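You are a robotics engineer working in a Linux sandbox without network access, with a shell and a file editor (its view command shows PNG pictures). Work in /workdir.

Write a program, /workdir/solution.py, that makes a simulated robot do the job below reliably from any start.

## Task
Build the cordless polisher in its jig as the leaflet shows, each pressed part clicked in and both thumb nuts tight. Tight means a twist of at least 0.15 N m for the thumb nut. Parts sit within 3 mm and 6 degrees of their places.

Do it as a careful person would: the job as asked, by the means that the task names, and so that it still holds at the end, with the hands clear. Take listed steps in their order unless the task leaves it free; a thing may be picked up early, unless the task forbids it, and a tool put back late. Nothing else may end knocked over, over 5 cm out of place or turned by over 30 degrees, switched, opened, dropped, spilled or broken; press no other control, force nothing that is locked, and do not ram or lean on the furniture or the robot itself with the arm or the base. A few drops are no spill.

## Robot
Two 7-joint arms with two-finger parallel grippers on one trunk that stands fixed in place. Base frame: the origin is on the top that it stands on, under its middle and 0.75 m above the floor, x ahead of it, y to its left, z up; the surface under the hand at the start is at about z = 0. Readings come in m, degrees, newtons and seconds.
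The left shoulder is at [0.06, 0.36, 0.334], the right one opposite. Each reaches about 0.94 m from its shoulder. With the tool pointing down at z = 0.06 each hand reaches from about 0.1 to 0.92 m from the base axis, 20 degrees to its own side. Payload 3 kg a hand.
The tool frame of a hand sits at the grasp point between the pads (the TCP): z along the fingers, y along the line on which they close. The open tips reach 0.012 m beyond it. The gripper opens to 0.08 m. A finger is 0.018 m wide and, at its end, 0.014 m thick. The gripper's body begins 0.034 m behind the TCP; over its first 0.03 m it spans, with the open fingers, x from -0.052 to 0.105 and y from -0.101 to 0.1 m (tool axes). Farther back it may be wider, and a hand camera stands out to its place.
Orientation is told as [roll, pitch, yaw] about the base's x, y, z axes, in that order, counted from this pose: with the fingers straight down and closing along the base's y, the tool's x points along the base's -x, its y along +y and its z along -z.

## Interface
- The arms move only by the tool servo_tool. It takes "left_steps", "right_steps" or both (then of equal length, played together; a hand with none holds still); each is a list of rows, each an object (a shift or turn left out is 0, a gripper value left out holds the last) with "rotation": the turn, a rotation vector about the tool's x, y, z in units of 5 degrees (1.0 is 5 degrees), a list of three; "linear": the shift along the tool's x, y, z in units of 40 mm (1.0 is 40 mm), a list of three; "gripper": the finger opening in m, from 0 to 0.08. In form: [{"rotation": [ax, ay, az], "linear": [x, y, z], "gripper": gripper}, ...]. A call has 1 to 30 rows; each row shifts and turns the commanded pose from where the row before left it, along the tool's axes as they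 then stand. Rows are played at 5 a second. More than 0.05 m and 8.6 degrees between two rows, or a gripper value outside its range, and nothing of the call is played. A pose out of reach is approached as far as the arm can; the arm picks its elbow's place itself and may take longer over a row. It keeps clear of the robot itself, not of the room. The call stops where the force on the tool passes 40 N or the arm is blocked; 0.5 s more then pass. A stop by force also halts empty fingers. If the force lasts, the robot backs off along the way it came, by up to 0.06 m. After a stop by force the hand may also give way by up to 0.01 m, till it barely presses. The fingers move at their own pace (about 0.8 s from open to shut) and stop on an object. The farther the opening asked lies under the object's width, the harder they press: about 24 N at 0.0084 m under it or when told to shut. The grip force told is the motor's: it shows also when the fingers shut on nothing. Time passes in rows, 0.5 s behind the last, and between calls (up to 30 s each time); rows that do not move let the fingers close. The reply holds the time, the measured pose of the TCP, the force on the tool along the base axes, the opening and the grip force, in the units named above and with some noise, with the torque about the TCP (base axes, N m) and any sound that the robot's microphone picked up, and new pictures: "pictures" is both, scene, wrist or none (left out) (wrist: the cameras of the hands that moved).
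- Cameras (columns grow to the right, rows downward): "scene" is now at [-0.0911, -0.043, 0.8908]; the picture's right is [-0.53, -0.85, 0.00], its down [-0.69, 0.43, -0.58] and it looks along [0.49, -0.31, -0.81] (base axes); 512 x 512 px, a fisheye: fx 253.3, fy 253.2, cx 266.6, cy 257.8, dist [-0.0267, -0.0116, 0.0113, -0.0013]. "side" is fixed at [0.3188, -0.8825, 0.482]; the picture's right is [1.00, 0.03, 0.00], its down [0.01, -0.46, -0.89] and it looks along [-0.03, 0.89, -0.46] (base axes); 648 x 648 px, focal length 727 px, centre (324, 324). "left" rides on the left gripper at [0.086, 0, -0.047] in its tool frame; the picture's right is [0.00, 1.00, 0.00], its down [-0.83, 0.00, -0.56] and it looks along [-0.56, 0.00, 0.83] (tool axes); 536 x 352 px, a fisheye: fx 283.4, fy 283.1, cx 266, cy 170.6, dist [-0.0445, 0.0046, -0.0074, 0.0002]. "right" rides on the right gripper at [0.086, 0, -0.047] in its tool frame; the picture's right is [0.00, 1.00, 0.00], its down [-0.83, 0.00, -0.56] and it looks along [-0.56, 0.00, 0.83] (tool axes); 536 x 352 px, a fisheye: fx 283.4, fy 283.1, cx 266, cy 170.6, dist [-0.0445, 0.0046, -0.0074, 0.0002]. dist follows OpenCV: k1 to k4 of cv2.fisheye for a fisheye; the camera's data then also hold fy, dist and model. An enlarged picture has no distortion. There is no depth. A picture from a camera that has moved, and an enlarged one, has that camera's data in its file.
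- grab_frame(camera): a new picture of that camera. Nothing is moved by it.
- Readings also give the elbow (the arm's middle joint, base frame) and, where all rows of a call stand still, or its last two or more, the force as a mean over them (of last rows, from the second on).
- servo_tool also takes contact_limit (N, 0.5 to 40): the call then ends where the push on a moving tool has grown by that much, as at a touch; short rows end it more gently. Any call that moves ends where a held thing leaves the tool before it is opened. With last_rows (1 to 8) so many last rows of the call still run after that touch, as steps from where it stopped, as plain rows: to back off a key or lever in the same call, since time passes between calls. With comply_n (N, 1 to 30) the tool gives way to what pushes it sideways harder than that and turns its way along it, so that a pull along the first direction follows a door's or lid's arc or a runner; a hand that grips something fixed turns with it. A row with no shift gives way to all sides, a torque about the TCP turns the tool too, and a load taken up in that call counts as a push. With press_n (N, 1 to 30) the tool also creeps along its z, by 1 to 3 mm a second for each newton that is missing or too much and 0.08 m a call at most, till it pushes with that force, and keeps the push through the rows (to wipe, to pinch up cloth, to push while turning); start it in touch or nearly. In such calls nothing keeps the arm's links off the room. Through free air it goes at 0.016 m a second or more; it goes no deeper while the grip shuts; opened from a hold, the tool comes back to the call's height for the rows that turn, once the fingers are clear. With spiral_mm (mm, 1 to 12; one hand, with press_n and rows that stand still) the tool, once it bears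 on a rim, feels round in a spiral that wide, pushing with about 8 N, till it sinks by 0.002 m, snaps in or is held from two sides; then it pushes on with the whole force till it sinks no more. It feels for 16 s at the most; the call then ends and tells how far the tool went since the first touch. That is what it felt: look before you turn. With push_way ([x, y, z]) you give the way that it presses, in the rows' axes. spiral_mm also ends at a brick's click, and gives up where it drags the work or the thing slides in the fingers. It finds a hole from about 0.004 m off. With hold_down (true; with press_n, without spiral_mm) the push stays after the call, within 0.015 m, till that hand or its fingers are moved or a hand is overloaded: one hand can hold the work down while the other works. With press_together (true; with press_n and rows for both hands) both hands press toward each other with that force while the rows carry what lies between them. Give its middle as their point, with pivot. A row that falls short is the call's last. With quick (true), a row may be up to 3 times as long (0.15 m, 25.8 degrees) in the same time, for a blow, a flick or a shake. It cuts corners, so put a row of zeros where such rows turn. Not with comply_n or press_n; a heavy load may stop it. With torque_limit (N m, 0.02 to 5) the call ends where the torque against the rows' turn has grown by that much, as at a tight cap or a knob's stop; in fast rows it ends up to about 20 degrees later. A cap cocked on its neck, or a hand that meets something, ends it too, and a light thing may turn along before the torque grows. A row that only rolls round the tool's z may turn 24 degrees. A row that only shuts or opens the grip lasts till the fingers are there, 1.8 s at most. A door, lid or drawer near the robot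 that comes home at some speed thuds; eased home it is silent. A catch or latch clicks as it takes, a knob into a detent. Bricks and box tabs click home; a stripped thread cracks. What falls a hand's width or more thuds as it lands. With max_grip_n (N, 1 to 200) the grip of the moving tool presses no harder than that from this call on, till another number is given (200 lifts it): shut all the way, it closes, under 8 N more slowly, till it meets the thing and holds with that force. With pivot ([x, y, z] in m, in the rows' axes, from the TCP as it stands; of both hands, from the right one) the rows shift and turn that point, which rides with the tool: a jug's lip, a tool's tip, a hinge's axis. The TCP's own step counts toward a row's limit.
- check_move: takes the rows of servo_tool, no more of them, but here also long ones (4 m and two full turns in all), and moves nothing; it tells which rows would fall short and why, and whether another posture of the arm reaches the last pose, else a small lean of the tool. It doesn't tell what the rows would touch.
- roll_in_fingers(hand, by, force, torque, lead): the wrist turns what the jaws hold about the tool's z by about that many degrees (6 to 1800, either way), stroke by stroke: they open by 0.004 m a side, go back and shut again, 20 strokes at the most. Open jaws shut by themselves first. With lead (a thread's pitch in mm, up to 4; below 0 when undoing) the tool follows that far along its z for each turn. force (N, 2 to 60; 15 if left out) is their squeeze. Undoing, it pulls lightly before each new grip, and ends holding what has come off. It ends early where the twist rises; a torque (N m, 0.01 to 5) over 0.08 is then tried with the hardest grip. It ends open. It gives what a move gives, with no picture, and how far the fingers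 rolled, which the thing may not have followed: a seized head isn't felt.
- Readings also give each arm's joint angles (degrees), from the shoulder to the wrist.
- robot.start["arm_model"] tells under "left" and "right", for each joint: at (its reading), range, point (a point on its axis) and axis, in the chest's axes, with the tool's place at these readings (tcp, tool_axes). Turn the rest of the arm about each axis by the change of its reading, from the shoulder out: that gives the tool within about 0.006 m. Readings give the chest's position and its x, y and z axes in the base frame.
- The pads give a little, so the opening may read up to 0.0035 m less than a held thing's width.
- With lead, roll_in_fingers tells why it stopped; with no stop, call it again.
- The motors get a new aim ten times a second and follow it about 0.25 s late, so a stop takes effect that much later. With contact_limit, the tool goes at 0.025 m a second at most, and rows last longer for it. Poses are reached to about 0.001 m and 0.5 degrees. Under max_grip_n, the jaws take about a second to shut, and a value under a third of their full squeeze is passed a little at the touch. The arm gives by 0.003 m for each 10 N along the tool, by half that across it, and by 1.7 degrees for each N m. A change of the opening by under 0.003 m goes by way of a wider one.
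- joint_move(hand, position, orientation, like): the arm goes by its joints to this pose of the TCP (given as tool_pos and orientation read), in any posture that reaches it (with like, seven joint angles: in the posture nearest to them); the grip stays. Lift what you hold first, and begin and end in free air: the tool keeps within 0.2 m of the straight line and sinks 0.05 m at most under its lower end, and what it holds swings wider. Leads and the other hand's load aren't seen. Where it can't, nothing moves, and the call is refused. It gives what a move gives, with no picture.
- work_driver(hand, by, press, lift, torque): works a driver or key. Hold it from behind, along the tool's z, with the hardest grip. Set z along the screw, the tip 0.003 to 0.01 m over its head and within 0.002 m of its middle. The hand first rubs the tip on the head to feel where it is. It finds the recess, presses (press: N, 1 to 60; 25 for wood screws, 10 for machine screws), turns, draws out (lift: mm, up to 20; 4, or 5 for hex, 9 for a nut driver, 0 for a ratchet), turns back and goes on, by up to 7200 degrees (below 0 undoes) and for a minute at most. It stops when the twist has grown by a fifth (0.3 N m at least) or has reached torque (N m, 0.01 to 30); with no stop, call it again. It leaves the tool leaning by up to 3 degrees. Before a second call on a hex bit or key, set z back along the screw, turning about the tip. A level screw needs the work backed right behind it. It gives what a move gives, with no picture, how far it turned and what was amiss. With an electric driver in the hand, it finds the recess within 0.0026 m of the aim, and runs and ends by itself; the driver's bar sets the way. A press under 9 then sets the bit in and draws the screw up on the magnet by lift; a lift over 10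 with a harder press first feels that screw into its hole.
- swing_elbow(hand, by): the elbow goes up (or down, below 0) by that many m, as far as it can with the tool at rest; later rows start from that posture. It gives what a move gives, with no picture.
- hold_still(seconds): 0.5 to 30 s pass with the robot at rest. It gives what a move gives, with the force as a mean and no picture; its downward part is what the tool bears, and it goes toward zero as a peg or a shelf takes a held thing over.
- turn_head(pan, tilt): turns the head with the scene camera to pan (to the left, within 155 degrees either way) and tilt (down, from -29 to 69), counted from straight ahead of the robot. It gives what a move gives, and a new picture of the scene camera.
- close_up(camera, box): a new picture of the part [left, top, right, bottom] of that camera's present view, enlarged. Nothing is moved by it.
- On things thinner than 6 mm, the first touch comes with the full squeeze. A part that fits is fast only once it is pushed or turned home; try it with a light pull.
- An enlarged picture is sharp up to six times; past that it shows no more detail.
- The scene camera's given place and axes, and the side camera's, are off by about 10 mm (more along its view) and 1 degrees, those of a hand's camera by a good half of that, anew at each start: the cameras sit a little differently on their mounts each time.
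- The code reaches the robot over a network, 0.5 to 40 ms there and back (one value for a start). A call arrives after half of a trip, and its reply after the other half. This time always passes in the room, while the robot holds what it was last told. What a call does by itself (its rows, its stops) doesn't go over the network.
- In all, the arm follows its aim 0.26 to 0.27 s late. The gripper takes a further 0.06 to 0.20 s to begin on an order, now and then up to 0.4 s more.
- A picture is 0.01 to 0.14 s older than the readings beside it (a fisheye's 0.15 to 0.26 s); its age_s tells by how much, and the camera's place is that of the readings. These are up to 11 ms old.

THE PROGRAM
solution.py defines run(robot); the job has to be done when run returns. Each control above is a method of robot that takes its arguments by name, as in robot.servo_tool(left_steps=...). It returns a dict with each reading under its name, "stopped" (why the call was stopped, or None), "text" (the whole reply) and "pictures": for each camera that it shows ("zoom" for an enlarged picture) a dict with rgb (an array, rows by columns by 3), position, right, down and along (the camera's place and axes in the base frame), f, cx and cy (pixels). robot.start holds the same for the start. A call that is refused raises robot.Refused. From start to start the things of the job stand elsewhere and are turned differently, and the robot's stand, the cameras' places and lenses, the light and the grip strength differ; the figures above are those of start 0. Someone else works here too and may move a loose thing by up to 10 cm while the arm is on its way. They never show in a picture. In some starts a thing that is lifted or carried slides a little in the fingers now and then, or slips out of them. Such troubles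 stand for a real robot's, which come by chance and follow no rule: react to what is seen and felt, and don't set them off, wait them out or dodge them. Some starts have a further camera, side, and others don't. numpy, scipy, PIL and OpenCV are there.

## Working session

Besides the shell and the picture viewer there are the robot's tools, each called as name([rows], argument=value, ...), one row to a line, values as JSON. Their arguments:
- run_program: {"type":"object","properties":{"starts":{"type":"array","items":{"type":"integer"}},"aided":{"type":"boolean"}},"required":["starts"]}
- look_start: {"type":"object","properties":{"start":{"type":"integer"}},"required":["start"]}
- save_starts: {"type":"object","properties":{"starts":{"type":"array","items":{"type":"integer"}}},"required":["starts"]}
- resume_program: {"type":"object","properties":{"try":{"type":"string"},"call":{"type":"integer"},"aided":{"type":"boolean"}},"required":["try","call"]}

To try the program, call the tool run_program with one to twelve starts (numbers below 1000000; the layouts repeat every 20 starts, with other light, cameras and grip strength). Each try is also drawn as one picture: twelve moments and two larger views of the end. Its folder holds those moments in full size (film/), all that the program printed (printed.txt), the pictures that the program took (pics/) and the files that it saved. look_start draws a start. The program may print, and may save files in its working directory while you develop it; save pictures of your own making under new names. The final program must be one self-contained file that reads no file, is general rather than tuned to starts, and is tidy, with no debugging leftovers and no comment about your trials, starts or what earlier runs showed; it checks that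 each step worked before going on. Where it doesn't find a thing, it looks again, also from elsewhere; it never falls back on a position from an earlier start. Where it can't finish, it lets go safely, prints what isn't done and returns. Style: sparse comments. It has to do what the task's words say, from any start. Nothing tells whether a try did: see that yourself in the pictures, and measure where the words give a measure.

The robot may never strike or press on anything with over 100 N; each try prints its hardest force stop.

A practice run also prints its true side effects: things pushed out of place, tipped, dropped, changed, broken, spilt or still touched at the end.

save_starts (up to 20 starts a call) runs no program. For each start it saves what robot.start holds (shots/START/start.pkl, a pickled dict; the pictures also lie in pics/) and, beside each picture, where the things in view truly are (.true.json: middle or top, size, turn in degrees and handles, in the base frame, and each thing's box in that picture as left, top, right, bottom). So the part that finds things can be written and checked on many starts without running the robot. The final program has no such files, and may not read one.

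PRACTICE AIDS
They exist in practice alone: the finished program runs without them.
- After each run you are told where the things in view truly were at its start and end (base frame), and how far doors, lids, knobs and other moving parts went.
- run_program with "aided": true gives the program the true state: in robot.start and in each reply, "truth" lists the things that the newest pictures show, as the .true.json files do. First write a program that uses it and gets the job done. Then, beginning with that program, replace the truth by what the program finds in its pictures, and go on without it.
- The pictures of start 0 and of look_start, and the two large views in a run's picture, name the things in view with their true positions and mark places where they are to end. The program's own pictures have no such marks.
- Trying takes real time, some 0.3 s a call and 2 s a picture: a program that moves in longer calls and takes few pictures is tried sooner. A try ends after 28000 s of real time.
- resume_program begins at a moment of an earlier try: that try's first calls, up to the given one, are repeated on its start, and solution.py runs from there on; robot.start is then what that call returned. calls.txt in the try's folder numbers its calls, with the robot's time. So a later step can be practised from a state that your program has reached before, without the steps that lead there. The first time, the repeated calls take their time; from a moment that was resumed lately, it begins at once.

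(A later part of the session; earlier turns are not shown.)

run_program(starts=[49,50,51,52,53,54,55,56,57,58,59,60])

```text
start 49: the program ran to its end; ended at 1064 s after 706 calls; force stops 0; side effects: none; picture: runs/033_start49/film.png
truly, at the start (base frame, m): ball bearing middle [0.307, 0.155, 0.012], turned -90.0 degrees; spindle bush middle [0.227, 0.215, 0.012], turned -90.0 degrees; motor middle [0.227, 0.285, 0.017], turned -90.0 degrees; battery pack middle [0.302, 0.355, 0.016], turned -90.0 degrees; top shell middle [0.316, -0.327, 0.018], turned -90.0 degrees; balance ring middle [0.227, 0.355, 0.012], turned -90.0 degrees; geared spindle middle [0.232, 0.155, 0.035], turned -90.0 degrees; speed control middle [0.307, 0.215, 0.028], turned -90.0 degrees; switch middle [0.307, 0.27, 0.028], turned -90.0 degrees; thumb nut middle [0.227, -0.21, 0.012], turned -90.0 degrees; thumb nut middle [0.227, -0.265, 0.012], turned -90.0 degrees; speed wheel middle [0.209, 0.06, 0.012], turned -90.0 degrees; power button middle [0.209, -0.12, 0.012], turned -90.0 degrees; backing plate middle [0.23, -0.345, 0.02], turned -90.0 degrees; polishing pad middle [0.23, -0.43, 0.017], turned -90.0 degrees; white helmet visor middle [0.546, -0.235, 0.1], turned to -0.0 degrees (shut 0.0, open 75.0)
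truly, at the end (base frame, m): ball bearing middle [0.273, 0.08, 0.016], turned 45.0 degrees; spindle bush middle [0.273, 0.08, 0.032], turned -158.0 degrees; motor middle [0.272, 0.038, 0.021], turned -90.0 degrees; battery pack middle [0.272, -0.108, 0.02], turned -90.0 degrees; top shell middle [0.272, -0.031, 0.031], turned -90.0 degrees; balance ring middle [0.273, 0.08, 0.049], turned -135.0 degrees; geared spindle middle [0.273, 0.08, 0.039], turned -121.0 degrees; speed control middle [0.272, -0.03, 0.032], turned -90.0 degrees; switch middle [0.272, -0.057, 0.032], turned -90.0 degrees; thumb nut middle [0.272, 0.001, 0.049], turned 42.0 degrees; thumb nut middle [0.271, -0.154, 0.049], turned 40.0 degrees; speed wheel middle [0.272, -0.03, 0.05], turned 14.0 degrees; power button middle [0.272, -0.057, 0.05], turned -179.0 degrees; backing plate middle [0.273, 0.08, 0.07], turned -45.0 degrees; polishing pad middle [0.273, 0.08, 0.088], turned -31.0 degrees; polisher housing middle [0.272, -0.03, 0.03], turned -90.0 degrees
truly, parts that move: white helmet visor turns from 0 (shut) to 75 (open) degrees: -0 at the start, -0 to -0 on the way, -0 at the end; red helmet right vent slider slides from 0 (shut) to 9 (open) mm: -0 at the start, -0 to -0 on the way, -0 at the end
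motor: stopped in row 9 (right hand): the held thing left the tool; the commanded pose is now the measured one
power button: the fingers did not close on the power button

start 50: the program ran to its end; ended at 1293 s after 950 calls; force stops 0; side effects: none; picture: runs/033_start50/film.png
truly, at the start (base frame, m): ball bearing middle [0.307, 0.155, 0.012], turned -90.0 degrees; spindle bush middle [0.227, 0.215, 0.012], turned -90.0 degrees; motor middle [0.227, 0.285, 0.017], turned -90.0 degrees; battery pack middle [0.302, 0.355, 0.016], turned -90.0 degrees; top shell middle [0.316, -0.327, 0.018], turned -90.0 degrees; balance ring middle [0.227, 0.355, 0.012], turned -90.0 degrees; geared spindle middle [0.232, 0.155, 0.035], turned -90.0 degrees; speed control middle [0.307, 0.215, 0.028], turned -90.0 degrees; switch middle [0.307, 0.27, 0.028], turned -90.0 degrees; thumb nut middle [0.227, -0.21, 0.012], turned -90.0 degrees; thumb nut middle [0.227, -0.265, 0.012], turned -90.0 degrees; speed wheel middle [0.209, 0.06, 0.012], turned -90.0 degrees; power button middle [0.209, -0.12, 0.012], turned -90.0 degrees; backing plate middle [0.23, -0.345, 0.02], turned -90.0 degrees; polishing pad middle [0.23, -0.43, 0.017], turned -90.0 degrees; red helmet right vent slider middle [0.643, 0.419, 0.207], slid to -0.0 (shut 0.0, open 0.009)
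truly, at the end (base frame, m): ball bearing middle [0.272, 0.08, 0.016], turned 48.0 degrees; spindle bush middle [0.272, 0.081, 0.032], turned -155.0 degrees; motor middle [0.272, 0.038, 0.021], turned -90.0 degrees; battery pack middle [0.271, -0.107, 0.02], turned -91.0 degrees; top shell middle [0.273, -0.03, 0.031], turned -90.0 degrees; balance ring middle [0.273, 0.081, 0.049], turned -150.0 degrees; geared spindle middle [0.273, 0.081, 0.039], turned -121.0 degrees; speed control middle [0.272, -0.03, 0.032], turned -90.0 degrees; switch middle [0.272, -0.057, 0.031], turned -90.0 degrees; thumb nut middle [0.272, 0.001, 0.049], turned 96.0 degrees; thumb nut middle [0.271, -0.154, 0.049], turned 42.0 degrees; speed wheel middle [0.272, -0.03, 0.05], turned 18.0 degrees; power button middle [0.272, -0.057, 0.05], turned -15.0 degrees; backing plate middle [0.273, 0.081, 0.07], turned -45.0 degrees; polishing pad middle [0.229, -0.428, 0.017], turned -88.0 degrees; polisher housing middle [0.272, -0.03, 0.03], turned -90.0 degrees
truly, parts that move: red helmet right vent slider slides from 0 (shut) to 9 (open) mm: -0 at the start, -0 to -0 on the way, -0 at the end; white helmet right vent slider slides from 0 (shut) to 9 (open) mm: -0 at the start, -0 to -0 on the way, -0 at the end
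first thumb nut: stopped in row 25 (left hand): the held thing left the tool; the commanded pose is now the measured one
polishing pad: stopped in row 13 (left hand): the held thing left the tool; the commanded pose is now the measured one
polishing pad: the polishing pad has turned in the fingers
polishing pad: the polishing pad was not found
polishing pad: the polishing pad was not found
Stopped: the polishing pad was not found
Not done: polishing pad

start 51: the program ran to its end; ended at 903 s after 607 calls; force stops 0; side effects: none; picture: runs/033_start51/film.png
truly, at the start (base frame, m): ball bearing middle [0.307, 0.155, 0.012], turned -90.0 degrees; spindle bush middle [0.227, 0.215, 0.012], turned -90.0 degrees; motor middle [0.227, 0.285, 0.017], turned -90.0 degrees; battery pack middle [0.302, 0.355, 0.016], turned -90.0 degrees; top shell middle [0.316, -0.327, 0.018], turned -90.0 degrees; balance ring middle [0.227, 0.355, 0.012], turned -90.0 degrees; geared spindle middle [0.232, 0.155, 0.035], turned -90.0 degrees; speed control middle [0.307, 0.215, 0.028], turned -90.0 degrees; switch middle [0.307, 0.27, 0.028], turned -90.0 degrees; thumb nut middle [0.227, -0.21, 0.012], turned -90.0 degrees; thumb nut middle [0.227, -0.265, 0.012], turned -90.0 degrees; speed wheel middle [0.209, 0.06, 0.012], turned -90.0 degrees; power button middle [0.209, -0.12, 0.012], turned -90.0 degrees; backing plate middle [0.23, -0.345, 0.02], turned -90.0 degrees; polishing pad middle [0.23, -0.43, 0.017], turned -90.0 degrees; red helmet right vent slider middle [0.643, 0.419, 0.207], slid to -0.0 (shut 0.0, open 0.009)
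truly, at the end (base frame, m): ball bearing middle [0.272, 0.079, 0.016], turned 46.0 degrees; spindle bush middle [0.271, 0.079, 0.032], turned -156.0 degrees; motor middle [0.273, 0.037, 0.021], turned -90.0 degrees; battery pack middle [0.273, -0.109, 0.02], turned -90.0 degrees; top shell middle [0.272, -0.031, 0.031], turned -90.0 degrees; balance ring middle [0.272, 0.079, 0.049], turned -156.0 degrees; geared spindle middle [0.271, 0.079, 0.039], turned -123.0 degrees; speed control middle [0.272, -0.031, 0.032], turned -90.0 degrees; switch middle [0.273, -0.058, 0.032], turned -90.0 degrees; thumb nut middle [0.272, 0.0, 0.049], turned 53.0 degrees; thumb nut middle [0.273, -0.155, 0.049], turned 40.0 degrees; speed wheel middle [0.272, -0.031, 0.05], turned 15.0 degrees; power button middle [0.273, -0.058, 0.05], turned -15.0 degrees; backing plate middle [0.272, 0.079, 0.07], turned -46.0 degrees; polishing pad middle [0.272, 0.079, 0.088], turned -31.0 degrees; polisher housing middle [0.272, -0.031, 0.03], turned -90.0 degrees
truly, parts that move: red helmet right vent slider slides from 0 (shut) to 9 (open) mm: -0 at the start, -0 to -0 on the way, -0 at the end; white helmet right vent slider slides from 0 (shut) to 9 (open) mm: -0 at the start, -0 to -0 on the way, -0 at the end

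start 52: the program ran to its end; ended at 994 s after 684 calls; force stops 0; side effects: none; picture: runs/033_start52/film.png
truly, at the start (base frame, m): ball bearing middle [0.307, 0.155, 0.012], turned -90.0 degrees; spindle bush middle [0.227, 0.215, 0.012], turned -90.0 degrees; motor middle [0.227, 0.285, 0.017], turned -90.0 degrees; battery pack middle [0.302, 0.355, 0.016], turned -90.0 degrees; top shell middle [0.316, -0.327, 0.018], turned -90.0 degrees; balance ring middle [0.227, 0.355, 0.012], turned -90.0 degrees; geared spindle middle [0.232, 0.155, 0.035], turned -90.0 degrees; speed control middle [0.307, 0.215, 0.028], turned -90.0 degrees; switch middle [0.307, 0.27, 0.028], turned -90.0 degrees; thumb nut middle [0.227, -0.21, 0.012], turned -90.0 degrees; thumb nut middle [0.227, -0.265, 0.012], turned -90.0 degrees; speed wheel middle [0.209, 0.06, 0.012], turned -90.0 degrees; power button middle [0.209, -0.12, 0.012], turned -90.0 degrees; backing plate middle [0.23, -0.345, 0.02], turned -90.0 degrees; polishing pad middle [0.23, -0.43, 0.017], turned -90.0 degrees; white helmet right vent slider middle [0.702, -0.182, 0.246], slid to -0.0 (shut 0.0, open 0.009)
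truly, at the end (base frame, m): ball bearing middle [0.272, 0.08, 0.016], turned 43.0 degrees; spindle bush middle [0.272, 0.08, 0.032], turned -150.0 degrees; motor middle [0.272, 0.037, 0.021], turned -90.0 degrees; battery pack middle [0.273, -0.108, 0.02], turned -90.0 degrees; top shell middle [0.272, -0.031, 0.031], turned -90.0 degrees; balance ring middle [0.272, 0.08, 0.049], turned -135.0 degrees; geared spindle middle [0.272, 0.08, 0.039], turned -122.0 degrees; speed control middle [0.272, -0.03, 0.032], turned -90.0 degrees; switch middle [0.272, -0.058, 0.032], turned -90.0 degrees; thumb nut middle [0.272, 0.001, 0.049], turned 40.0 degrees; thumb nut middle [0.273, -0.154, 0.049], turned 44.0 degrees; speed wheel middle [0.272, -0.03, 0.05], turned 13.0 degrees; power button middle [0.272, -0.058, 0.05], turned -15.0 degrees; backing plate middle [0.272, 0.08, 0.07], turned -45.0 degrees; polishing pad middle [0.272, 0.08, 0.088], turned -31.0 degrees; polisher housing middle [0.272, -0.03, 0.03], turned -90.0 degrees
truly, parts that move: white helmet right vent slider slides from 0 (shut) to 9 (open) mm: -0 at the start, -0 to -0 on the way, -0 at the end; red helmet right vent slider slides from 0 (shut) to 9 (open) mm: -0 at the start, -0 to -0 on the way, -0 at the end
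switch: the arm fell short

start 53: the program ran to its end; ended at 945 s after 623 calls; force stops 0; side effects: none; picture: runs/033_start53/film.png
truly, at the start (base frame, m): ball bearing middle [0.307, 0.155, 0.012], turned -90.0 degrees; spindle bush middle [0.227, 0.215, 0.012], turned -90.0 degrees; motor middle [0.227, 0.285, 0.017], turned -90.0 degrees; battery pack middle [0.302, 0.355, 0.016], turned -90.0 degrees; top shell middle [0.316, -0.327, 0.018], turned -90.0 degrees; balance ring middle [0.227, 0.355, 0.012], turned -90.0 degrees; geared spindle middle [0.232, 0.155, 0.035], turned -90.0 degrees; speed control middle [0.307, 0.215, 0.028], turned -90.0 degrees; switch middle [0.307, 0.27, 0.028], turned -90.0 degrees; thumb nut middle [0.227, -0.21, 0.012], turned -90.0 degrees; thumb nut middle [0.227, -0.265, 0.012], turned -90.0 degrees; speed wheel middle [0.209, 0.06, 0.012], turned -90.0 degrees; power button middle [0.209, -0.12, 0.012], turned -90.0 degrees; backing plate middle [0.23, -0.345, 0.02], turned -90.0 degrees; polishing pad middle [0.23, -0.43, 0.017], turned -90.0 degrees; red helmet right vent slider middle [0.643, 0.419, 0.207], slid to -0.0 (shut 0.0, open 0.009)
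truly, at the end (base frame, m): ball bearing middle [0.273, 0.08, 0.016], turned 45.0 degrees; spindle bush middle [0.273, 0.079, 0.032], turned -159.0 degrees; motor middle [0.273, 0.038, 0.021], turned -91.0 degrees; battery pack middle [0.271, -0.108, 0.02], turned -90.0 degrees; top shell middle [0.272, -0.031, 0.031], turned -90.0 degrees; balance ring middle [0.273, 0.08, 0.049], turned -157.0 degrees; geared spindle middle [0.273, 0.08, 0.039], turned -122.0 degrees; speed control middle [0.272, -0.03, 0.032], turned -90.0 degrees; switch middle [0.272, -0.057, 0.032], turned -90.0 degrees; thumb nut middle [0.272, 0.001, 0.049], turned 50.0 degrees; thumb nut middle [0.271, -0.154, 0.049], turned 41.0 degrees; speed wheel middle [0.272, -0.03, 0.05], turned 13.0 degrees; power button middle [0.272, -0.057, 0.05], turned -13.0 degrees; backing plate middle [0.273, 0.08, 0.07], turned -45.0 degrees; polishing pad middle [0.273, 0.08, 0.088], turned -31.0 degrees; polisher housing middle [0.272, -0.03, 0.03], turned -90.0 degrees
truly, parts that move: red helmet right vent slider slides from 0 (shut) to 9 (open) mm: -0 at the start, -0 to -0 on the way, -0 at the end; white helmet right vent slider slides from 0 (shut) to 9 (open) mm: -0 at the start, -0 to -0 on the way, -0 at the end

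start 54: the program ran to its end; ended at 1026 s after 724 calls; force stops 0; side effects: none; picture: runs/033_start54/film.png
truly, at the start (base frame, m): ball bearing middle [0.307, 0.155, 0.012], turned -90.0 degrees; spindle bush middle [0.227, 0.215, 0.012], turned -90.0 degrees; motor middle [0.227, 0.285, 0.017], turned -90.0 degrees; battery pack middle [0.302, 0.355, 0.016], turned -90.0 degrees; top shell middle [0.316, -0.327, 0.018], turned -90.0 degrees; balance ring middle [0.227, 0.355, 0.012], turned -90.0 degrees; geared spindle middle [0.232, 0.155, 0.035], turned -90.0 degrees; speed control middle [0.307, 0.215, 0.028], turned -90.0 degrees; switch middle [0.307, 0.27, 0.028], turned -90.0 degrees; thumb nut middle [0.227, -0.21, 0.012], turned -90.0 degrees; thumb nut middle [0.227, -0.265, 0.012], turned -90.0 degrees; speed wheel middle [0.209, 0.06, 0.012], turned -90.0 degrees; power button middle [0.209, -0.12, 0.012], turned -90.0 degrees; backing plate middle [0.23, -0.345, 0.02], turned -90.0 degrees; polishing pad middle [0.23, -0.43, 0.017], turned -90.0 degrees; polisher leaflet middle [0.467, 0.371, 0.133], turned -90.0 degrees
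truly, at the end (base frame, m): ball bearing middle [0.272, 0.08, 0.016], turned 48.0 degrees; spindle bush middle [0.272, 0.081, 0.032], turned -154.0 degrees; motor middle [0.272, 0.038, 0.021], turned -90.0 degrees; battery pack middle [0.272, -0.108, 0.02], turned -90.0 degrees; top shell middle [0.271, -0.029, 0.031], turned -90.0 degrees; balance ring middle [0.272, 0.08, 0.049], turned -157.0 degrees; geared spindle middle [0.272, 0.081, 0.039], turned -121.0 degrees; speed control middle [0.272, -0.03, 0.032], turned -90.0 degrees; switch middle [0.271, -0.057, 0.031], turned -90.0 degrees; thumb nut middle [0.272, 0.001, 0.049], turned 41.0 degrees; thumb nut middle [0.271, -0.154, 0.049], turned 43.0 degrees; speed wheel middle [0.272, -0.03, 0.05], turned 13.0 degrees; power button middle [0.271, -0.057, 0.05], turned -15.0 degrees; backing plate middle [0.272, 0.081, 0.07], turned -44.0 degrees; polishing pad middle [0.272, 0.081, 0.088], turned -30.0 degrees; polisher housing middle [0.272, -0.03, 0.03], turned -90.0 degrees
truly, parts that move: white helmet visor turns from 0 (shut) to 75 (open) degrees: -0 at the start, -0 to -0 on the way, -0 at the end; white helmet right vent slider slides from 0 (shut) to 9 (open) mm: -0 at the start, -0 to -0 on the way, -0 at the end
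motor: the fingers did not close on the motor
switch: the arm fell short
balance ring: the fingers did not close on the balance ring

start 55: the program ran to its end; ended at 968 s after 636 calls; force stops 0; side effects: none; picture: runs/033_start55/film.png
truly, at the start (base frame, m): ball bearing middle [0.307, 0.155, 0.012], turned -90.0 degrees; spindle bush middle [0.227, 0.215, 0.012], turned -90.0 degrees; motor middle [0.227, 0.285, 0.017], turned -90.0 degrees; battery pack middle [0.302, 0.355, 0.016], turned -90.0 degrees; top shell middle [0.316, -0.327, 0.018], turned -90.0 degrees; balance ring middle [0.227, 0.355, 0.012], turned -90.0 degrees; geared spindle middle [0.232, 0.155, 0.035], turned -90.0 degrees; speed control middle [0.307, 0.215, 0.028], turned -90.0 degrees; switch middle [0.307, 0.27, 0.028], turned -90.0 degrees; thumb nut middle [0.227, -0.21, 0.012], turned -90.0 degrees; thumb nut middle [0.227, -0.265, 0.012], turned -90.0 degrees; speed wheel middle [0.209, 0.06, 0.012], turned -90.0 degrees; power button middle [0.209, -0.12, 0.012], turned -90.0 degrees; backing plate middle [0.23, -0.345, 0.02], turned -90.0 degrees; polishing pad middle [0.23, -0.43, 0.017], turned -90.0 degrees; white helmet right vent slider middle [0.702, -0.182, 0.246], slid to -0.0 (shut 0.0, open 0.009)
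truly, at the end (base frame, m): ball bearing middle [0.271, 0.081, 0.016], turned 48.0 degrees; spindle bush middle [0.272, 0.081, 0.032], turned -156.0 degrees; motor middle [0.271, 0.038, 0.021], turned -90.0 degrees; battery pack middle [0.272, -0.108, 0.02], turned -90.0 degrees; top shell middle [0.272, -0.029, 0.031], turned -90.0 degrees; balance ring middle [0.272, 0.081, 0.049], turned -156.0 degrees; geared spindle middle [0.271, 0.082, 0.039], turned -121.0 degrees; speed control middle [0.271, -0.029, 0.032], turned -90.0 degrees; switch middle [0.272, -0.057, 0.032], turned -90.0 degrees; thumb nut middle [0.271, 0.002, 0.049], turned 49.0 degrees; thumb nut middle [0.272, -0.153, 0.049], turned 40.0 degrees; speed wheel middle [0.271, -0.029, 0.05], turned 15.0 degrees; power button middle [0.272, -0.057, 0.05], turned -13.0 degrees; backing plate middle [0.271, 0.082, 0.07], turned 30.0 degrees; polishing pad middle [0.271, 0.082, 0.088], turned -31.0 degrees; polisher housing middle [0.271, -0.029, 0.03], turned -90.0 degrees
truly, parts that move: white helmet right vent slider slides from 0 (shut) to 9 (open) mm: -0 at the start, -0 to -0 on the way, -0 at the end; red helmet right vent slider slides from 0 (shut) to 9 (open) mm: -0 at the start, -0 to -0 on the way, -0 at the end

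start 56: the program ran to its end; ended at 1324 s after 963 calls; force stops 1, the hardest at 40 N; side effects: none; picture: runs/033_start56/film.png
truly, at the start (base frame, m): ball bearing middle [0.307, 0.155, 0.012], turned -90.0 degrees; spindle bush middle [0.227, 0.215, 0.012], turned -90.0 degrees; motor middle [0.227, 0.285, 0.017], turned -90.0 degrees; battery pack middle [0.302, 0.355, 0.016], turned -90.0 degrees; top shell middle [0.316, -0.327, 0.018], turned -90.0 degrees; balance ring middle [0.227, 0.355, 0.012], turned -90.0 degrees; geared spindle middle [0.232, 0.155, 0.035], turned -90.0 degrees; speed control middle [0.307, 0.215, 0.028], turned -90.0 degrees; switch middle [0.307, 0.27, 0.028], turned -90.0 degrees; thumb nut middle [0.227, -0.21, 0.012], turned -90.0 degrees; thumb nut middle [0.227, -0.265, 0.012], turned -90.0 degrees; speed wheel middle [0.209, 0.06, 0.012], turned -90.0 degrees; power button middle [0.209, -0.12, 0.012], turned -90.0 degrees; backing plate middle [0.23, -0.345, 0.02], turned -90.0 degrees; polishing pad middle [0.23, -0.43, 0.017], turned -90.0 degrees; red helmet middle [0.688, 0.316, 0.129], turned -5.0 degrees
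truly, at the end (base frame, m): ball bearing middle [0.273, 0.08, 0.016], turned 54.0 degrees; spindle bush middle [0.273, 0.08, 0.032], turned -156.0 degrees; motor middle [0.272, 0.037, 0.021], turned -90.0 degrees; battery pack middle [0.272, -0.108, 0.02], turned -90.0 degrees; top shell middle [0.272, -0.031, 0.031], turned -90.0 degrees; balance ring middle [0.273, 0.079, 0.049], turned -135.0 degrees; geared spindle middle [0.273, 0.08, 0.039], turned -123.0 degrees; speed control middle [0.272, -0.031, 0.032], turned -91.0 degrees; switch middle [0.272, -0.058, 0.032], turned -90.0 degrees; thumb nut middle [0.272, 0.0, 0.049], turned 117.0 degrees; thumb nut middle [0.271, -0.155, 0.049], turned 85.0 degrees; speed wheel middle [0.272, -0.031, 0.05], turned 14.0 degrees; power button middle [0.272, -0.058, 0.05], turned 173.0 degrees; backing plate middle [0.273, 0.079, 0.07], turned -46.0 degrees; polishing pad middle [0.228, -0.43, 0.017], turned -92.0 degrees; polisher housing middle [0.272, -0.031, 0.03], turned -90.0 degrees
truly, parts that move: white helmet right vent slider slides from 0 (shut) to 9 (open) mm: -0 at the start, -0 to -0 on the way, -0 at the end; red helmet visor turns from 0 (shut) to 75 (open) degrees: 39.6 at the start, 39.6 to 39.6 on the way, 39.6 at the end
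first thumb nut: stopped in row 13 (left hand): the held thing left the tool; the commanded pose is now the measured one
second thumb nut: stopped in row 17 (left hand): the held thing left the tool; the commanded pose is now the measured one
polishing pad: the polishing pad has turned in the fingers
polishing pad: the polishing pad was not found
polishing pad: the polishing pad was not found
Stopped: the polishing pad was not found
Not done: polishing pad

start 57: the program ran to its end; ended at 924 s after 609 calls; force stops 0; side effects: none; picture: runs/033_start57/film.png
truly, at the start (base frame, m): ball bearing middle [0.307, 0.155, 0.012], turned -90.0 degrees; spindle bush middle [0.227, 0.215, 0.012], turned -90.0 degrees; motor middle [0.227, 0.285, 0.017], turned -90.0 degrees; battery pack middle [0.302, 0.355, 0.016], turned -90.0 degrees; top shell middle [0.316, -0.327, 0.018], turned -90.0 degrees; balance ring middle [0.227, 0.355, 0.012], turned -90.0 degrees; geared spindle middle [0.232, 0.155, 0.035], turned -90.0 degrees; speed control middle [0.307, 0.215, 0.028], turned -90.0 degrees; switch middle [0.307, 0.27, 0.028], turned -90.0 degrees; thumb nut middle [0.227, -0.21, 0.012], turned -90.0 degrees; thumb nut middle [0.227, -0.265, 0.012], turned -90.0 degrees; speed wheel middle [0.209, 0.06, 0.012], turned -90.0 degrees; power button middle [0.209, -0.12, 0.012], turned -90.0 degrees; backing plate middle [0.23, -0.345, 0.02], turned -90.0 degrees; polishing pad middle [0.23, -0.43, 0.017], turned -90.0 degrees; white helmet right vent slider middle [0.702, -0.182, 0.246], slid to -0.0 (shut 0.0, open 0.009)
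truly, at the end (base frame, m): ball bearing middle [0.271, 0.08, 0.016], turned 45.0 degrees; spindle bush middle [0.27, 0.079, 0.032], turned -155.0 degrees; motor middle [0.271, 0.037, 0.021], turned -90.0 degrees; battery pack middle [0.271, -0.108, 0.02], turned -90.0 degrees; top shell middle [0.271, -0.031, 0.031], turned -90.0 degrees; balance ring middle [0.271, 0.079, 0.049], turned -152.0 degrees; geared spindle middle [0.27, 0.08, 0.039], turned -121.0 degrees; speed control middle [0.271, -0.03, 0.032], turned -90.0 degrees; switch middle [0.271, -0.058, 0.031], turned -90.0 degrees; thumb nut middle [0.271, 0.001, 0.049], turned 48.0 degrees; thumb nut middle [0.272, -0.154, 0.049], turned 47.0 degrees; speed wheel middle [0.271, -0.03, 0.05], turned 15.0 degrees; power button middle [0.271, -0.058, 0.05], turned -14.0 degrees; backing plate middle [0.27, 0.08, 0.07], turned 30.0 degrees; polishing pad middle [0.27, 0.08, 0.088], turned -31.0 degrees; polisher housing middle [0.271, -0.03, 0.03], turned -90.0 degrees
truly, parts that move: white helmet right vent slider slides from 0 (shut) to 9 (open) mm: -0 at the start, -0 to -0 on the way, -0 at the end; red helmet right vent slider slides from 0 (shut) to 9 (open) mm: -0 at the start, -0 to -0 on the way, -0 at the end

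start 58: the program ran to its end; ended at 942 s after 663 calls; force stops 0; side effects: none; picture: runs/033_start58/film.png
truly, at the start (base frame, m): ball bearing middle [0.307, 0.155, 0.012], turned -90.0 degrees; spindle bush middle [0.227, 0.215, 0.012], turned -90.0 degrees; motor middle [0.227, 0.285, 0.017], turned -90.0 degrees; battery pack middle [0.302, 0.355, 0.016], turned -90.0 degrees; top shell middle [0.316, -0.327, 0.018], turned -90.0 degrees; balance ring middle [0.227, 0.355, 0.012], turned -90.0 degrees; geared spindle middle [0.232, 0.155, 0.035], turned -90.0 degrees; speed control middle [0.307, 0.215, 0.028], turned -90.0 degrees; switch middle [0.307, 0.27, 0.028], turned -90.0 degrees; thumb nut middle [0.227, -0.21, 0.012], turned -90.0 degrees; thumb nut middle [0.227, -0.265, 0.012], turned -90.0 degrees; speed wheel middle [0.209, 0.06, 0.012], turned -90.0 degrees; power button middle [0.209, -0.12, 0.012], turned -90.0 degrees; backing plate middle [0.23, -0.345, 0.02], turned -90.0 degrees; polishing pad middle [0.23, -0.43, 0.017], turned -90.0 degrees; red helmet right vent slider middle [0.643, 0.419, 0.207], slid to -0.0 (shut 0.0, open 0.009)
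truly, at the end (base frame, m): ball bearing middle [0.272, 0.08, 0.016], turned 47.0 degrees; spindle bush middle [0.272, 0.079, 0.032], turned -154.0 degrees; motor middle [0.271, 0.037, 0.021], turned -90.0 degrees; battery pack middle [0.272, -0.108, 0.02], turned -90.0 degrees; top shell middle [0.272, -0.03, 0.031], turned -90.0 degrees; balance ring middle [0.273, 0.08, 0.049], turned -165.0 degrees; geared spindle middle [0.273, 0.08, 0.039], turned -120.0 degrees; speed control middle [0.272, -0.03, 0.032], turned -90.0 degrees; switch middle [0.272, -0.057, 0.032], turned -90.0 degrees; thumb nut middle [0.272, 0.001, 0.049], turned 51.0 degrees; thumb nut middle [0.271, -0.154, 0.049], turned 43.0 degrees; speed wheel middle [0.272, -0.03, 0.05], turned 15.0 degrees; power button middle [0.272, -0.057, 0.05], turned -15.0 degrees; backing plate middle [0.273, 0.08, 0.07], turned -45.0 degrees; polishing pad middle [0.273, 0.08, 0.088], turned -30.0 degrees; polisher housing middle [0.272, -0.03, 0.03], turned -90.0 degrees
truly, parts that move: red helmet right vent slider slides from 0 (shut) to 9 (open) mm: -0 at the start, -0 to -0 on the way, -0 at the end; white helmet visor turns from 0 (shut) to 75 (open) degrees: -0 at the start, -0 to -0 on the way, -0 at the end
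switch: the arm fell short
switch: the arm fell short
switch: the arm fell short

start 59: the program ran to its end; ended at 1015 s after 688 calls; force stops 0; side effects: none; picture: runs/033_start59/film.png
truly, at the start (base frame, m): ball bearing middle [0.307, 0.155, 0.012], turned -90.0 degrees; spindle bush middle [0.227, 0.215, 0.012], turned -90.0 degrees; motor middle [0.227, 0.285, 0.017], turned -90.0 degrees; battery pack middle [0.302, 0.355, 0.016], turned -90.0 degrees; top shell middle [0.316, -0.327, 0.018], turned -90.0 degrees; balance ring middle [0.227, 0.355, 0.012], turned -90.0 degrees; geared spindle middle [0.232, 0.155, 0.035], turned -90.0 degrees; speed control middle [0.307, 0.215, 0.028], turned -90.0 degrees; switch middle [0.307, 0.27, 0.028], turned -90.0 degrees; thumb nut middle [0.227, -0.21, 0.012], turned -90.0 degrees; thumb nut middle [0.227, -0.265, 0.012], turned -90.0 degrees; speed wheel middle [0.209, 0.06, 0.012], turned -90.0 degrees; power button middle [0.209, -0.12, 0.012], turned -90.0 degrees; backing plate middle [0.23, -0.345, 0.02], turned -90.0 degrees; polishing pad middle [0.23, -0.43, 0.017], turned -90.0 degrees; white helmet right vent slider middle [0.702, -0.182, 0.246], slid to -0.0 (shut 0.0, open 0.009)
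truly, at the end (base frame, m): ball bearing middle [0.271, 0.08, 0.016], turned 49.0 degrees; spindle bush middle [0.272, 0.081, 0.032], turned -155.0 degrees; motor middle [0.271, 0.037, 0.021], turned -89.0 degrees; battery pack middle [0.273, -0.109, 0.02], turned -90.0 degrees; top shell middle [0.273, -0.03, 0.031], turned -90.0 degrees; balance ring middle [0.272, 0.08, 0.049], turned -154.0 degrees; geared spindle middle [0.272, 0.081, 0.039], turned -120.0 degrees; speed control middle [0.272, -0.03, 0.032], turned -90.0 degrees; switch middle [0.272, -0.057, 0.032], turned -90.0 degrees; thumb nut middle [0.272, 0.001, 0.049], turned 49.0 degrees; thumb nut middle [0.273, -0.154, 0.049], turned 39.0 degrees; speed wheel middle [0.272, -0.03, 0.05], turned 15.0 degrees; power button middle [0.272, -0.057, 0.05], turned -13.0 degrees; backing plate middle [0.272, 0.081, 0.07], turned -45.0 degrees; polishing pad middle [0.272, 0.081, 0.088], turned -30.0 degrees; polisher housing middle [0.272, -0.03, 0.03], turned -90.0 degrees
truly, parts that move: white helmet right vent slider slides from 0 (shut) to 9 (open) mm: -0 at the start, -0 to -0 on the way, -0 at the end; red helmet right vent slider slides from 0 (shut) to 9 (open) mm: -0 at the start, -0 to -0 on the way, -0 at the end
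motor: the fingers did not close on the motor
switch: the arm fell short

start 60: the program ran to its end; ended at 1013 s after 686 calls; force stops 0; side effects: none; picture: runs/033_start60/film.png
truly, at the start (base frame, m): ball bearing middle [0.307, 0.155, 0.012], turned -90.0 degrees; spindle bush middle [0.227, 0.215, 0.012], turned -90.0 degrees; motor middle [0.227, 0.285, 0.017], turned -90.0 degrees; battery pack middle [0.302, 0.355, 0.016], turned -90.0 degrees; top shell middle [0.316, -0.327, 0.018], turned -90.0 degrees; balance ring middle [0.227, 0.355, 0.012], turned -90.0 degrees; geared spindle middle [0.232, 0.155, 0.035], turned -90.0 degrees; speed control middle [0.307, 0.215, 0.028], turned -90.0 degrees; switch middle [0.307, 0.27, 0.028], turned -90.0 degrees; thumb nut middle [0.227, -0.21, 0.012], turned -90.0 degrees; thumb nut middle [0.227, -0.265, 0.012], turned -90.0 degrees; speed wheel middle [0.209, 0.06, 0.012], turned -90.0 degrees; power button middle [0.209, -0.12, 0.012], turned -90.0 degrees; backing plate middle [0.23, -0.345, 0.02], turned -90.0 degrees; polishing pad middle [0.23, -0.43, 0.017], turned -90.0 degrees; white helmet right vent slider middle [0.702, -0.182, 0.246], slid to -0.0 (shut 0.0, open 0.009)
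truly, at the end (base frame, m): ball bearing middle [0.273, 0.081, 0.016], turned 45.0 degrees; spindle bush middle [0.273, 0.08, 0.032], turned -157.0 degrees; motor middle [0.272, 0.038, 0.021], turned -90.0 degrees; battery pack middle [0.272, -0.108, 0.02], turned -90.0 degrees; top shell middle [0.272, -0.03, 0.031], turned -90.0 degrees; balance ring middle [0.273, 0.08, 0.049], turned 157.0 degrees; geared spindle middle [0.273, 0.081, 0.039], turned -123.0 degrees; speed control middle [0.272, -0.03, 0.032], turned -90.0 degrees; switch middle [0.272, -0.057, 0.032], turned -90.0 degrees; thumb nut middle [0.272, 0.001, 0.049], turned 48.0 degrees; thumb nut middle [0.272, -0.154, 0.049], turned 39.0 degrees; speed wheel middle [0.272, -0.03, 0.05], turned 14.0 degrees; power button middle [0.272, -0.057, 0.05], turned -15.0 degrees; backing plate middle [0.273, 0.081, 0.07], turned -45.0 degrees; polishing pad middle [0.273, 0.081, 0.088], turned -30.0 degrees; polisher housing middle [0.272, -0.03, 0.03], turned -90.0 degrees
truly, parts that move: white helmet right vent slider slides from 0 (shut) to 9 (open) mm: -0 at the start, -0 to -0 on the way, -0 at the end; red helmet right vent slider slides from 0 (shut) to 9 (open) mm: -0 at the start, -0 to -0 on the way, -0 at the end
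switch: the arm fell short
```

```bash
cd /workdir; grep -h -E "==|carry" runs/033_start51/log.txt | cut -c1-200; echo; awk '/== polishing pad/,0' runs/033_start50/log.txt | head -40 | cut -c1-230; echo; awk '/== polishing pad/,0' runs/033_start56/log.txt | head -30| cut -c1-230; grep -h "STOP.*force" runs/033_start56/log.txt | cut -c1-200
```

```text
 138 == ball bearing call 55
 156    carry [53, 53, 53, 53, 53, 53, 53, 53, 53, 53, 53, 53, 47, 47, 47, 47, 47, 47, 23] x [306. 288. 271.] 1.00
 177 == geared spindle call 81
 189    carry [20, 23, 23, 26, 28, 28, 28] x [232. 256. 272.] 1.00
 204 == spindle bush call 104
 214    carry [14, 14, 20, 23, 23, 23, 23, 38, 50, 71, 75, 75, 75] x [228. 232. 272.] 0.97
 232 == motor call 127
 243    carry [14, 14, 14, 14, 14, 23, 23, 23, 23, 41, 56, 56, 56, 35, 44, 53, 53, 20] x [227. 232. 272.] 0.58
 265 == switch call 154
 276    carry [14, 14, 14, 14, 14, 14, 14, 14, 20, 20, 20, 20, 41, 44, 44, 44, 29, 29, 29, 29, 23, 23, 24, 24, 24] x [307. 232. 272.] 0.27
 297 == speed control call 183
 307    carry [14, 14, 14, 14, 14, 14, 14, 14, 14, 14, 14, 14, 17, 20, 20, 20, 20, 14, 14, 23, 23, 23, 24, 24, 24] x [306. 192. 271.] 0.15
 328 == battery pack call 209
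 340    carry [47, 47, 47, 47, 47, 47, 47, 47, 47, 47, 47, 47, 47, 47, 47, 47, 47, 47, 47, 47, 47, 47, 47, 47, 47, 47, 47, 47, 47, 24, 24] x [302. 332. 271.] 0.89
 360 == top shell call 236
 380    carry [41, 56, 59, 59, 59, 59, 59, 59, 59, 59, 59, 59, 68, 74, 74, 74, 53] x [314. 291. 271.] 1.00
 416 == first thumb nut call 277
 434    carry [14, 14, 14, 14, 14, 14, 14, 20, 20, 23, 23, 23, 23, 17, 14, 14, 14, 14, 14, 14, 14, 20, 44, 47, 56, 60, 60, 60] x [227. 191. 272.] 0.52
 534 == second thumb nut call 328
 554    carry [14, 14, 14, 14, 14, 14, 14, 14, 14, 17, 26, 44, 44, 50, 56, 56, 56, 59, 59, 60, 60, 60] x [226. 252. 272.] 1.00
 649 == power button call 378
 662    carry [23, 44, 47, 47, 47, 47, 47, 56, 59, 60, 60, 60] x [208. 247. 272.] 1.00
 695 == speed wheel call 413
 706    carry [14, 14, 14, 20, 23, 23, 23, 23, 23, 23, 23, 23, 17, 14, 14, 23, 44, 53, 56, 60, 60, 60] x [207. 191. 272.] 0.91
 728 == balance ring call 438
 752    carry [14, 14, 14, 14, 14, 14, 14, 14, 23, 23, 23, 47, 74, 75, 75, 75] x [227. 253. 272.] 1.00
 787 == backing plate call 480
 811    carry [14, 14, 14, 14, 14, 20, 20, 20, 20, 50, 50, 50, 50, 50, 50, 50, 50, 50, 50, 50, 50, 50, 50, 65, 74, 74, 75, 75, 75] x [229. 211. 272.] 0.85
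 845 == polishing pad call 532
 863    carry [14, 14, 14, 14, 14, 14, 14, 14, 14, 20, 26, 56, 68, 68, 68, 65, 62, 68, 68, 68, 68, 68, 68, 89, 95, 95, 95, 84] x [231. 253. 272.] 1.00

 883 == polishing pad call 554
 890    pin 0.94 [0.15 0.2 ] [272.8   80.56]
 890    plan -135.0 -16 0 70.0 tried 34 room 100.0
 890    plan -150.0 -16 0 70.0 tried 38 room 100.0
 895    inspect [(0.93, '[ 230.37 -429.96    6.  ] 0.00', '')] [0.93 0.25]
 900    settle 4 [ 0.37  0.54 -0.19]
 903    grip [-0.07  0.96 -1.21] gap 53.7 31.1
 903    carry [14, 14, 14, 14, 14, 14, 14, 14, 17, 20, 26, 56, 68, 68, 68, 65, 62, 68, 68, 68, 68, 68, 71, 89, 95, 95, 95, 84] x [230. 253. 273.] 1.00
 910    STOP servo_tool stopped in row 13 (left hand): the held thing left the tool; the commanded pose is now the measured one
 910 TROUBLE stopped in row 13 (left hand): the held thing left the tool; the commanded pose is now the measured one
 918    hunt 0.88 [ 249.05 -275.68    5.86] 0.00 tilt 0.0 
 918    hunt 0.88 [ 249.05 -275.68    5.86] 0.00 tilt 0.0 
 918    hunt 0.78 [ 249.03 -275.42    6.03] 0.00 tilt 0.0 
 924    pin 0.99 [-0.19  0.45] [272.46  80.81]
 924    plan -120.0 0 0 70.0 tried 0 room 17.0
 928    SHORT [ 2.69 -1.92  3.5 ] [ 57.9  37.4  17.1  99.9 -14.6  45.  -37.7] ['t: 928.2']
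 928    inspect [(0.95, '[ 249.17 -275.46    6.  ] 0.00', '')] [0.95 0.1 ]
 931    settle 2 [-0.32  0.23  1.1 ]
 935    grip [ 1.83 -0.44 -0.4 ] gap 53.6 30.5
 935    carry [14, 14, 14, 14, 14, 14, 14, 14, 32, 35, 35, 35, 35, 35, 35, 35, 35, 35, 35, 53, 53, 77, 83, 89, 90, 90, 90] x [251. 193. 272.] 0.76
 944    hold 0.27 [-0.6   0.88 -0.39] 
 944    hold alt 0.31 [-3.89 -0.11  4.72] 12.2
 944 TROUBLE the polishing pad has turned in the fingers
 944    plan -135.0 -16 0 70.0 tried 34 room 100.0
 944    plan -150.0 -16 0 70.0 tried 38 room 100.0
 944    carry [89, 89, 89, 83, 80, 62, 62, 62, 62, 62, 59, 62, 62, 62, 62, 50, 35, 20, 14, 14, 14, 14, 14, 14, 14, 19, 19, 19] x [273. 253. 236.] 1.00
 960    settle 5 [ 1.09 -0.25  0.27]
 979    hunt 0.34 [ 419.96 -355.87   -0.91] -0.58 tilt 25.7 
 979    hunt 0.29 [ 403.08 -357.56    6.93] 0.00 tilt 0.0 
 979    hunt 0.27 [ 411.19 -357.99   10.98] -0.94 tilt 22.3 
1026    SHORT [-3.13  2.34  0.9 ] [ 58.8  -2.8   3.7 145.3   0.3  37.5 -27.8] ['t: 1026.5']
1031    SHORT [-3.73 -1.24 -1.7 ] [ 54.7   0.8   2.3 141.3  -0.1  37.9 -33. ] ['t: 1030.9']
1035    SHORT [ 5.32 -2.19 -0.4 ] [ 68.2   8.3   6.1 131.   -1.3  40.7 -14.6] ['t: 1035.1']
1039    SHORT [-3.43  3.84 -2.  ] [ 68.8  29.5   3.4  98.7  -2.2  51.9 -16.9] ['t: 1039.3']
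1049    SHORT [-3.9 -2.3  3.2] [ 61.1   0.6   3.1 122.4  -0.1  56.7 -25.9] ['t: 1049.4']
1061    hunt 0.14 [ 266.08 -167.61    8.51] -1.42 tilt 21.0 
1061    hunt 0.14 [ 265.6  -163.46    7.5 ] -2.66 tilt 25.5 
1061    hunt 0.12 [ 266.96 -149.04   19.32] 2.37 tilt 23.8 
1078    hunt 0.17 [277.18 -20.27  33.53] 0.09 tilt 22.3 
1078    hunt 0.15 [270.08 -33.35  22.46] -1.81 tilt 22.0 

 969 == polishing pad call 602
 976    pin 0.99 [ 1.55 -0.76] [272.82  78.8 ]
 976    plan -150.0 -16 0 70.0 tried 38 room 100.0
 982    inspect [(0.89, '[ 230.16 -429.8     6.  ] 0.00', '')] [0.89 0.21]
 984    settle 1 [ 0.18 -0.28  1.2 ]
 988    grip [-0.26 -0.3   0.99] gap 54.0 35.6
 988    carry [14, 14, 14, 14, 14, 14, 14, 14, 14, 20, 26, 56, 68, 68, 68, 68, 62, 68, 68, 68, 68, 68, 68, 89, 95, 95, 95, 84] x [230. 253. 273.] 1.00
 998    hold 0.28 [ 0.65  0.27 -1.31] 
 998    hold alt 0.93 [-1.25  0.09  0.19] 4.1
 998 TROUBLE the polishing pad has turned in the fingers
 998    plan -150.0 -16 0 70.0 tried 38 room 100.0
 998    carry [95, 95, 95, 89, 68, 68, 68, 68, 68, 68, 62, 68, 68, 68, 68, 56, 26, 20, 14, 14, 14, 14, 14, 14, 14, 14, 14, 14] x [271. 249. 230.] 1.00
1014    settle 5 [ 0.16 -0.48  1.28]
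1040    SHORT [-0.92  3.95  0.6 ] [ 69.1  19.4   0.5 114.3   0.   46.6 -20. ] ['t: 1039.8', 'stops so far: 1, the hardest at 40 N']
1068    SHORT [-3.79  1.05  1.2 ] [ 44.8 -17.9  11.6 161.3   6.7  36.1 -39.3] ['t: 1067.5', 'stops so far: 1, the hardest at 40 N']
1110    hunt 0.13 [ 266.18 -167.47    9.39] -1.93 tilt 23.0 
1110    hunt 0.12 [ 265.73 -168.08    8.91] -1.59 tilt 20.6 
1110    hunt 0.1 [ 264.38 -157.13   18.13] -1.29 tilt 22.0 
1127    hunt 0.11 [270.02 -19.01  36.48] 0.00 tilt 0.0 
1127    hunt 0.11 [276.73 -21.38  22.91] 0.00 tilt 0.0 
1127    hunt 0.1 [264.37 -16.02  17.57] 0.00 tilt 0.0 
1145    hunt 0.17 [272.29 -21.96   8.29] -1.75 tilt 21.7 
1145    hunt 0.15 [273.78   3.48  27.37] -1.67 tilt 21.4 
1145    hunt 0.12 [277.98   9.84  32.6 ] 1.89 tilt 22.2 
1145 TROUBLE the polishing pad was not found
1162    hunt 0.11 [266.44  -6.36  35.31] 0.00 tilt 0.0 
1162    hunt 0.1 [269.78  12.07  38.38] 0.00 tilt 0.0 
1162    hunt 0.1 [266.45   4.12  35.52] 0.00 tilt 0.0 
1279    hunt 0.12 [ 267.03 -149.07   19.92] 2.36 tilt 23.7 
1279    hunt 0.12 [ 266.05 -167.86    9.68] -1.61 tilt 21.5 
 950    STOP servo_tool stopped in row 5 (left hand): the force on the tool passed its limit at 40 N (the readings are from after the stop); the commanded pose is now the measured one
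```

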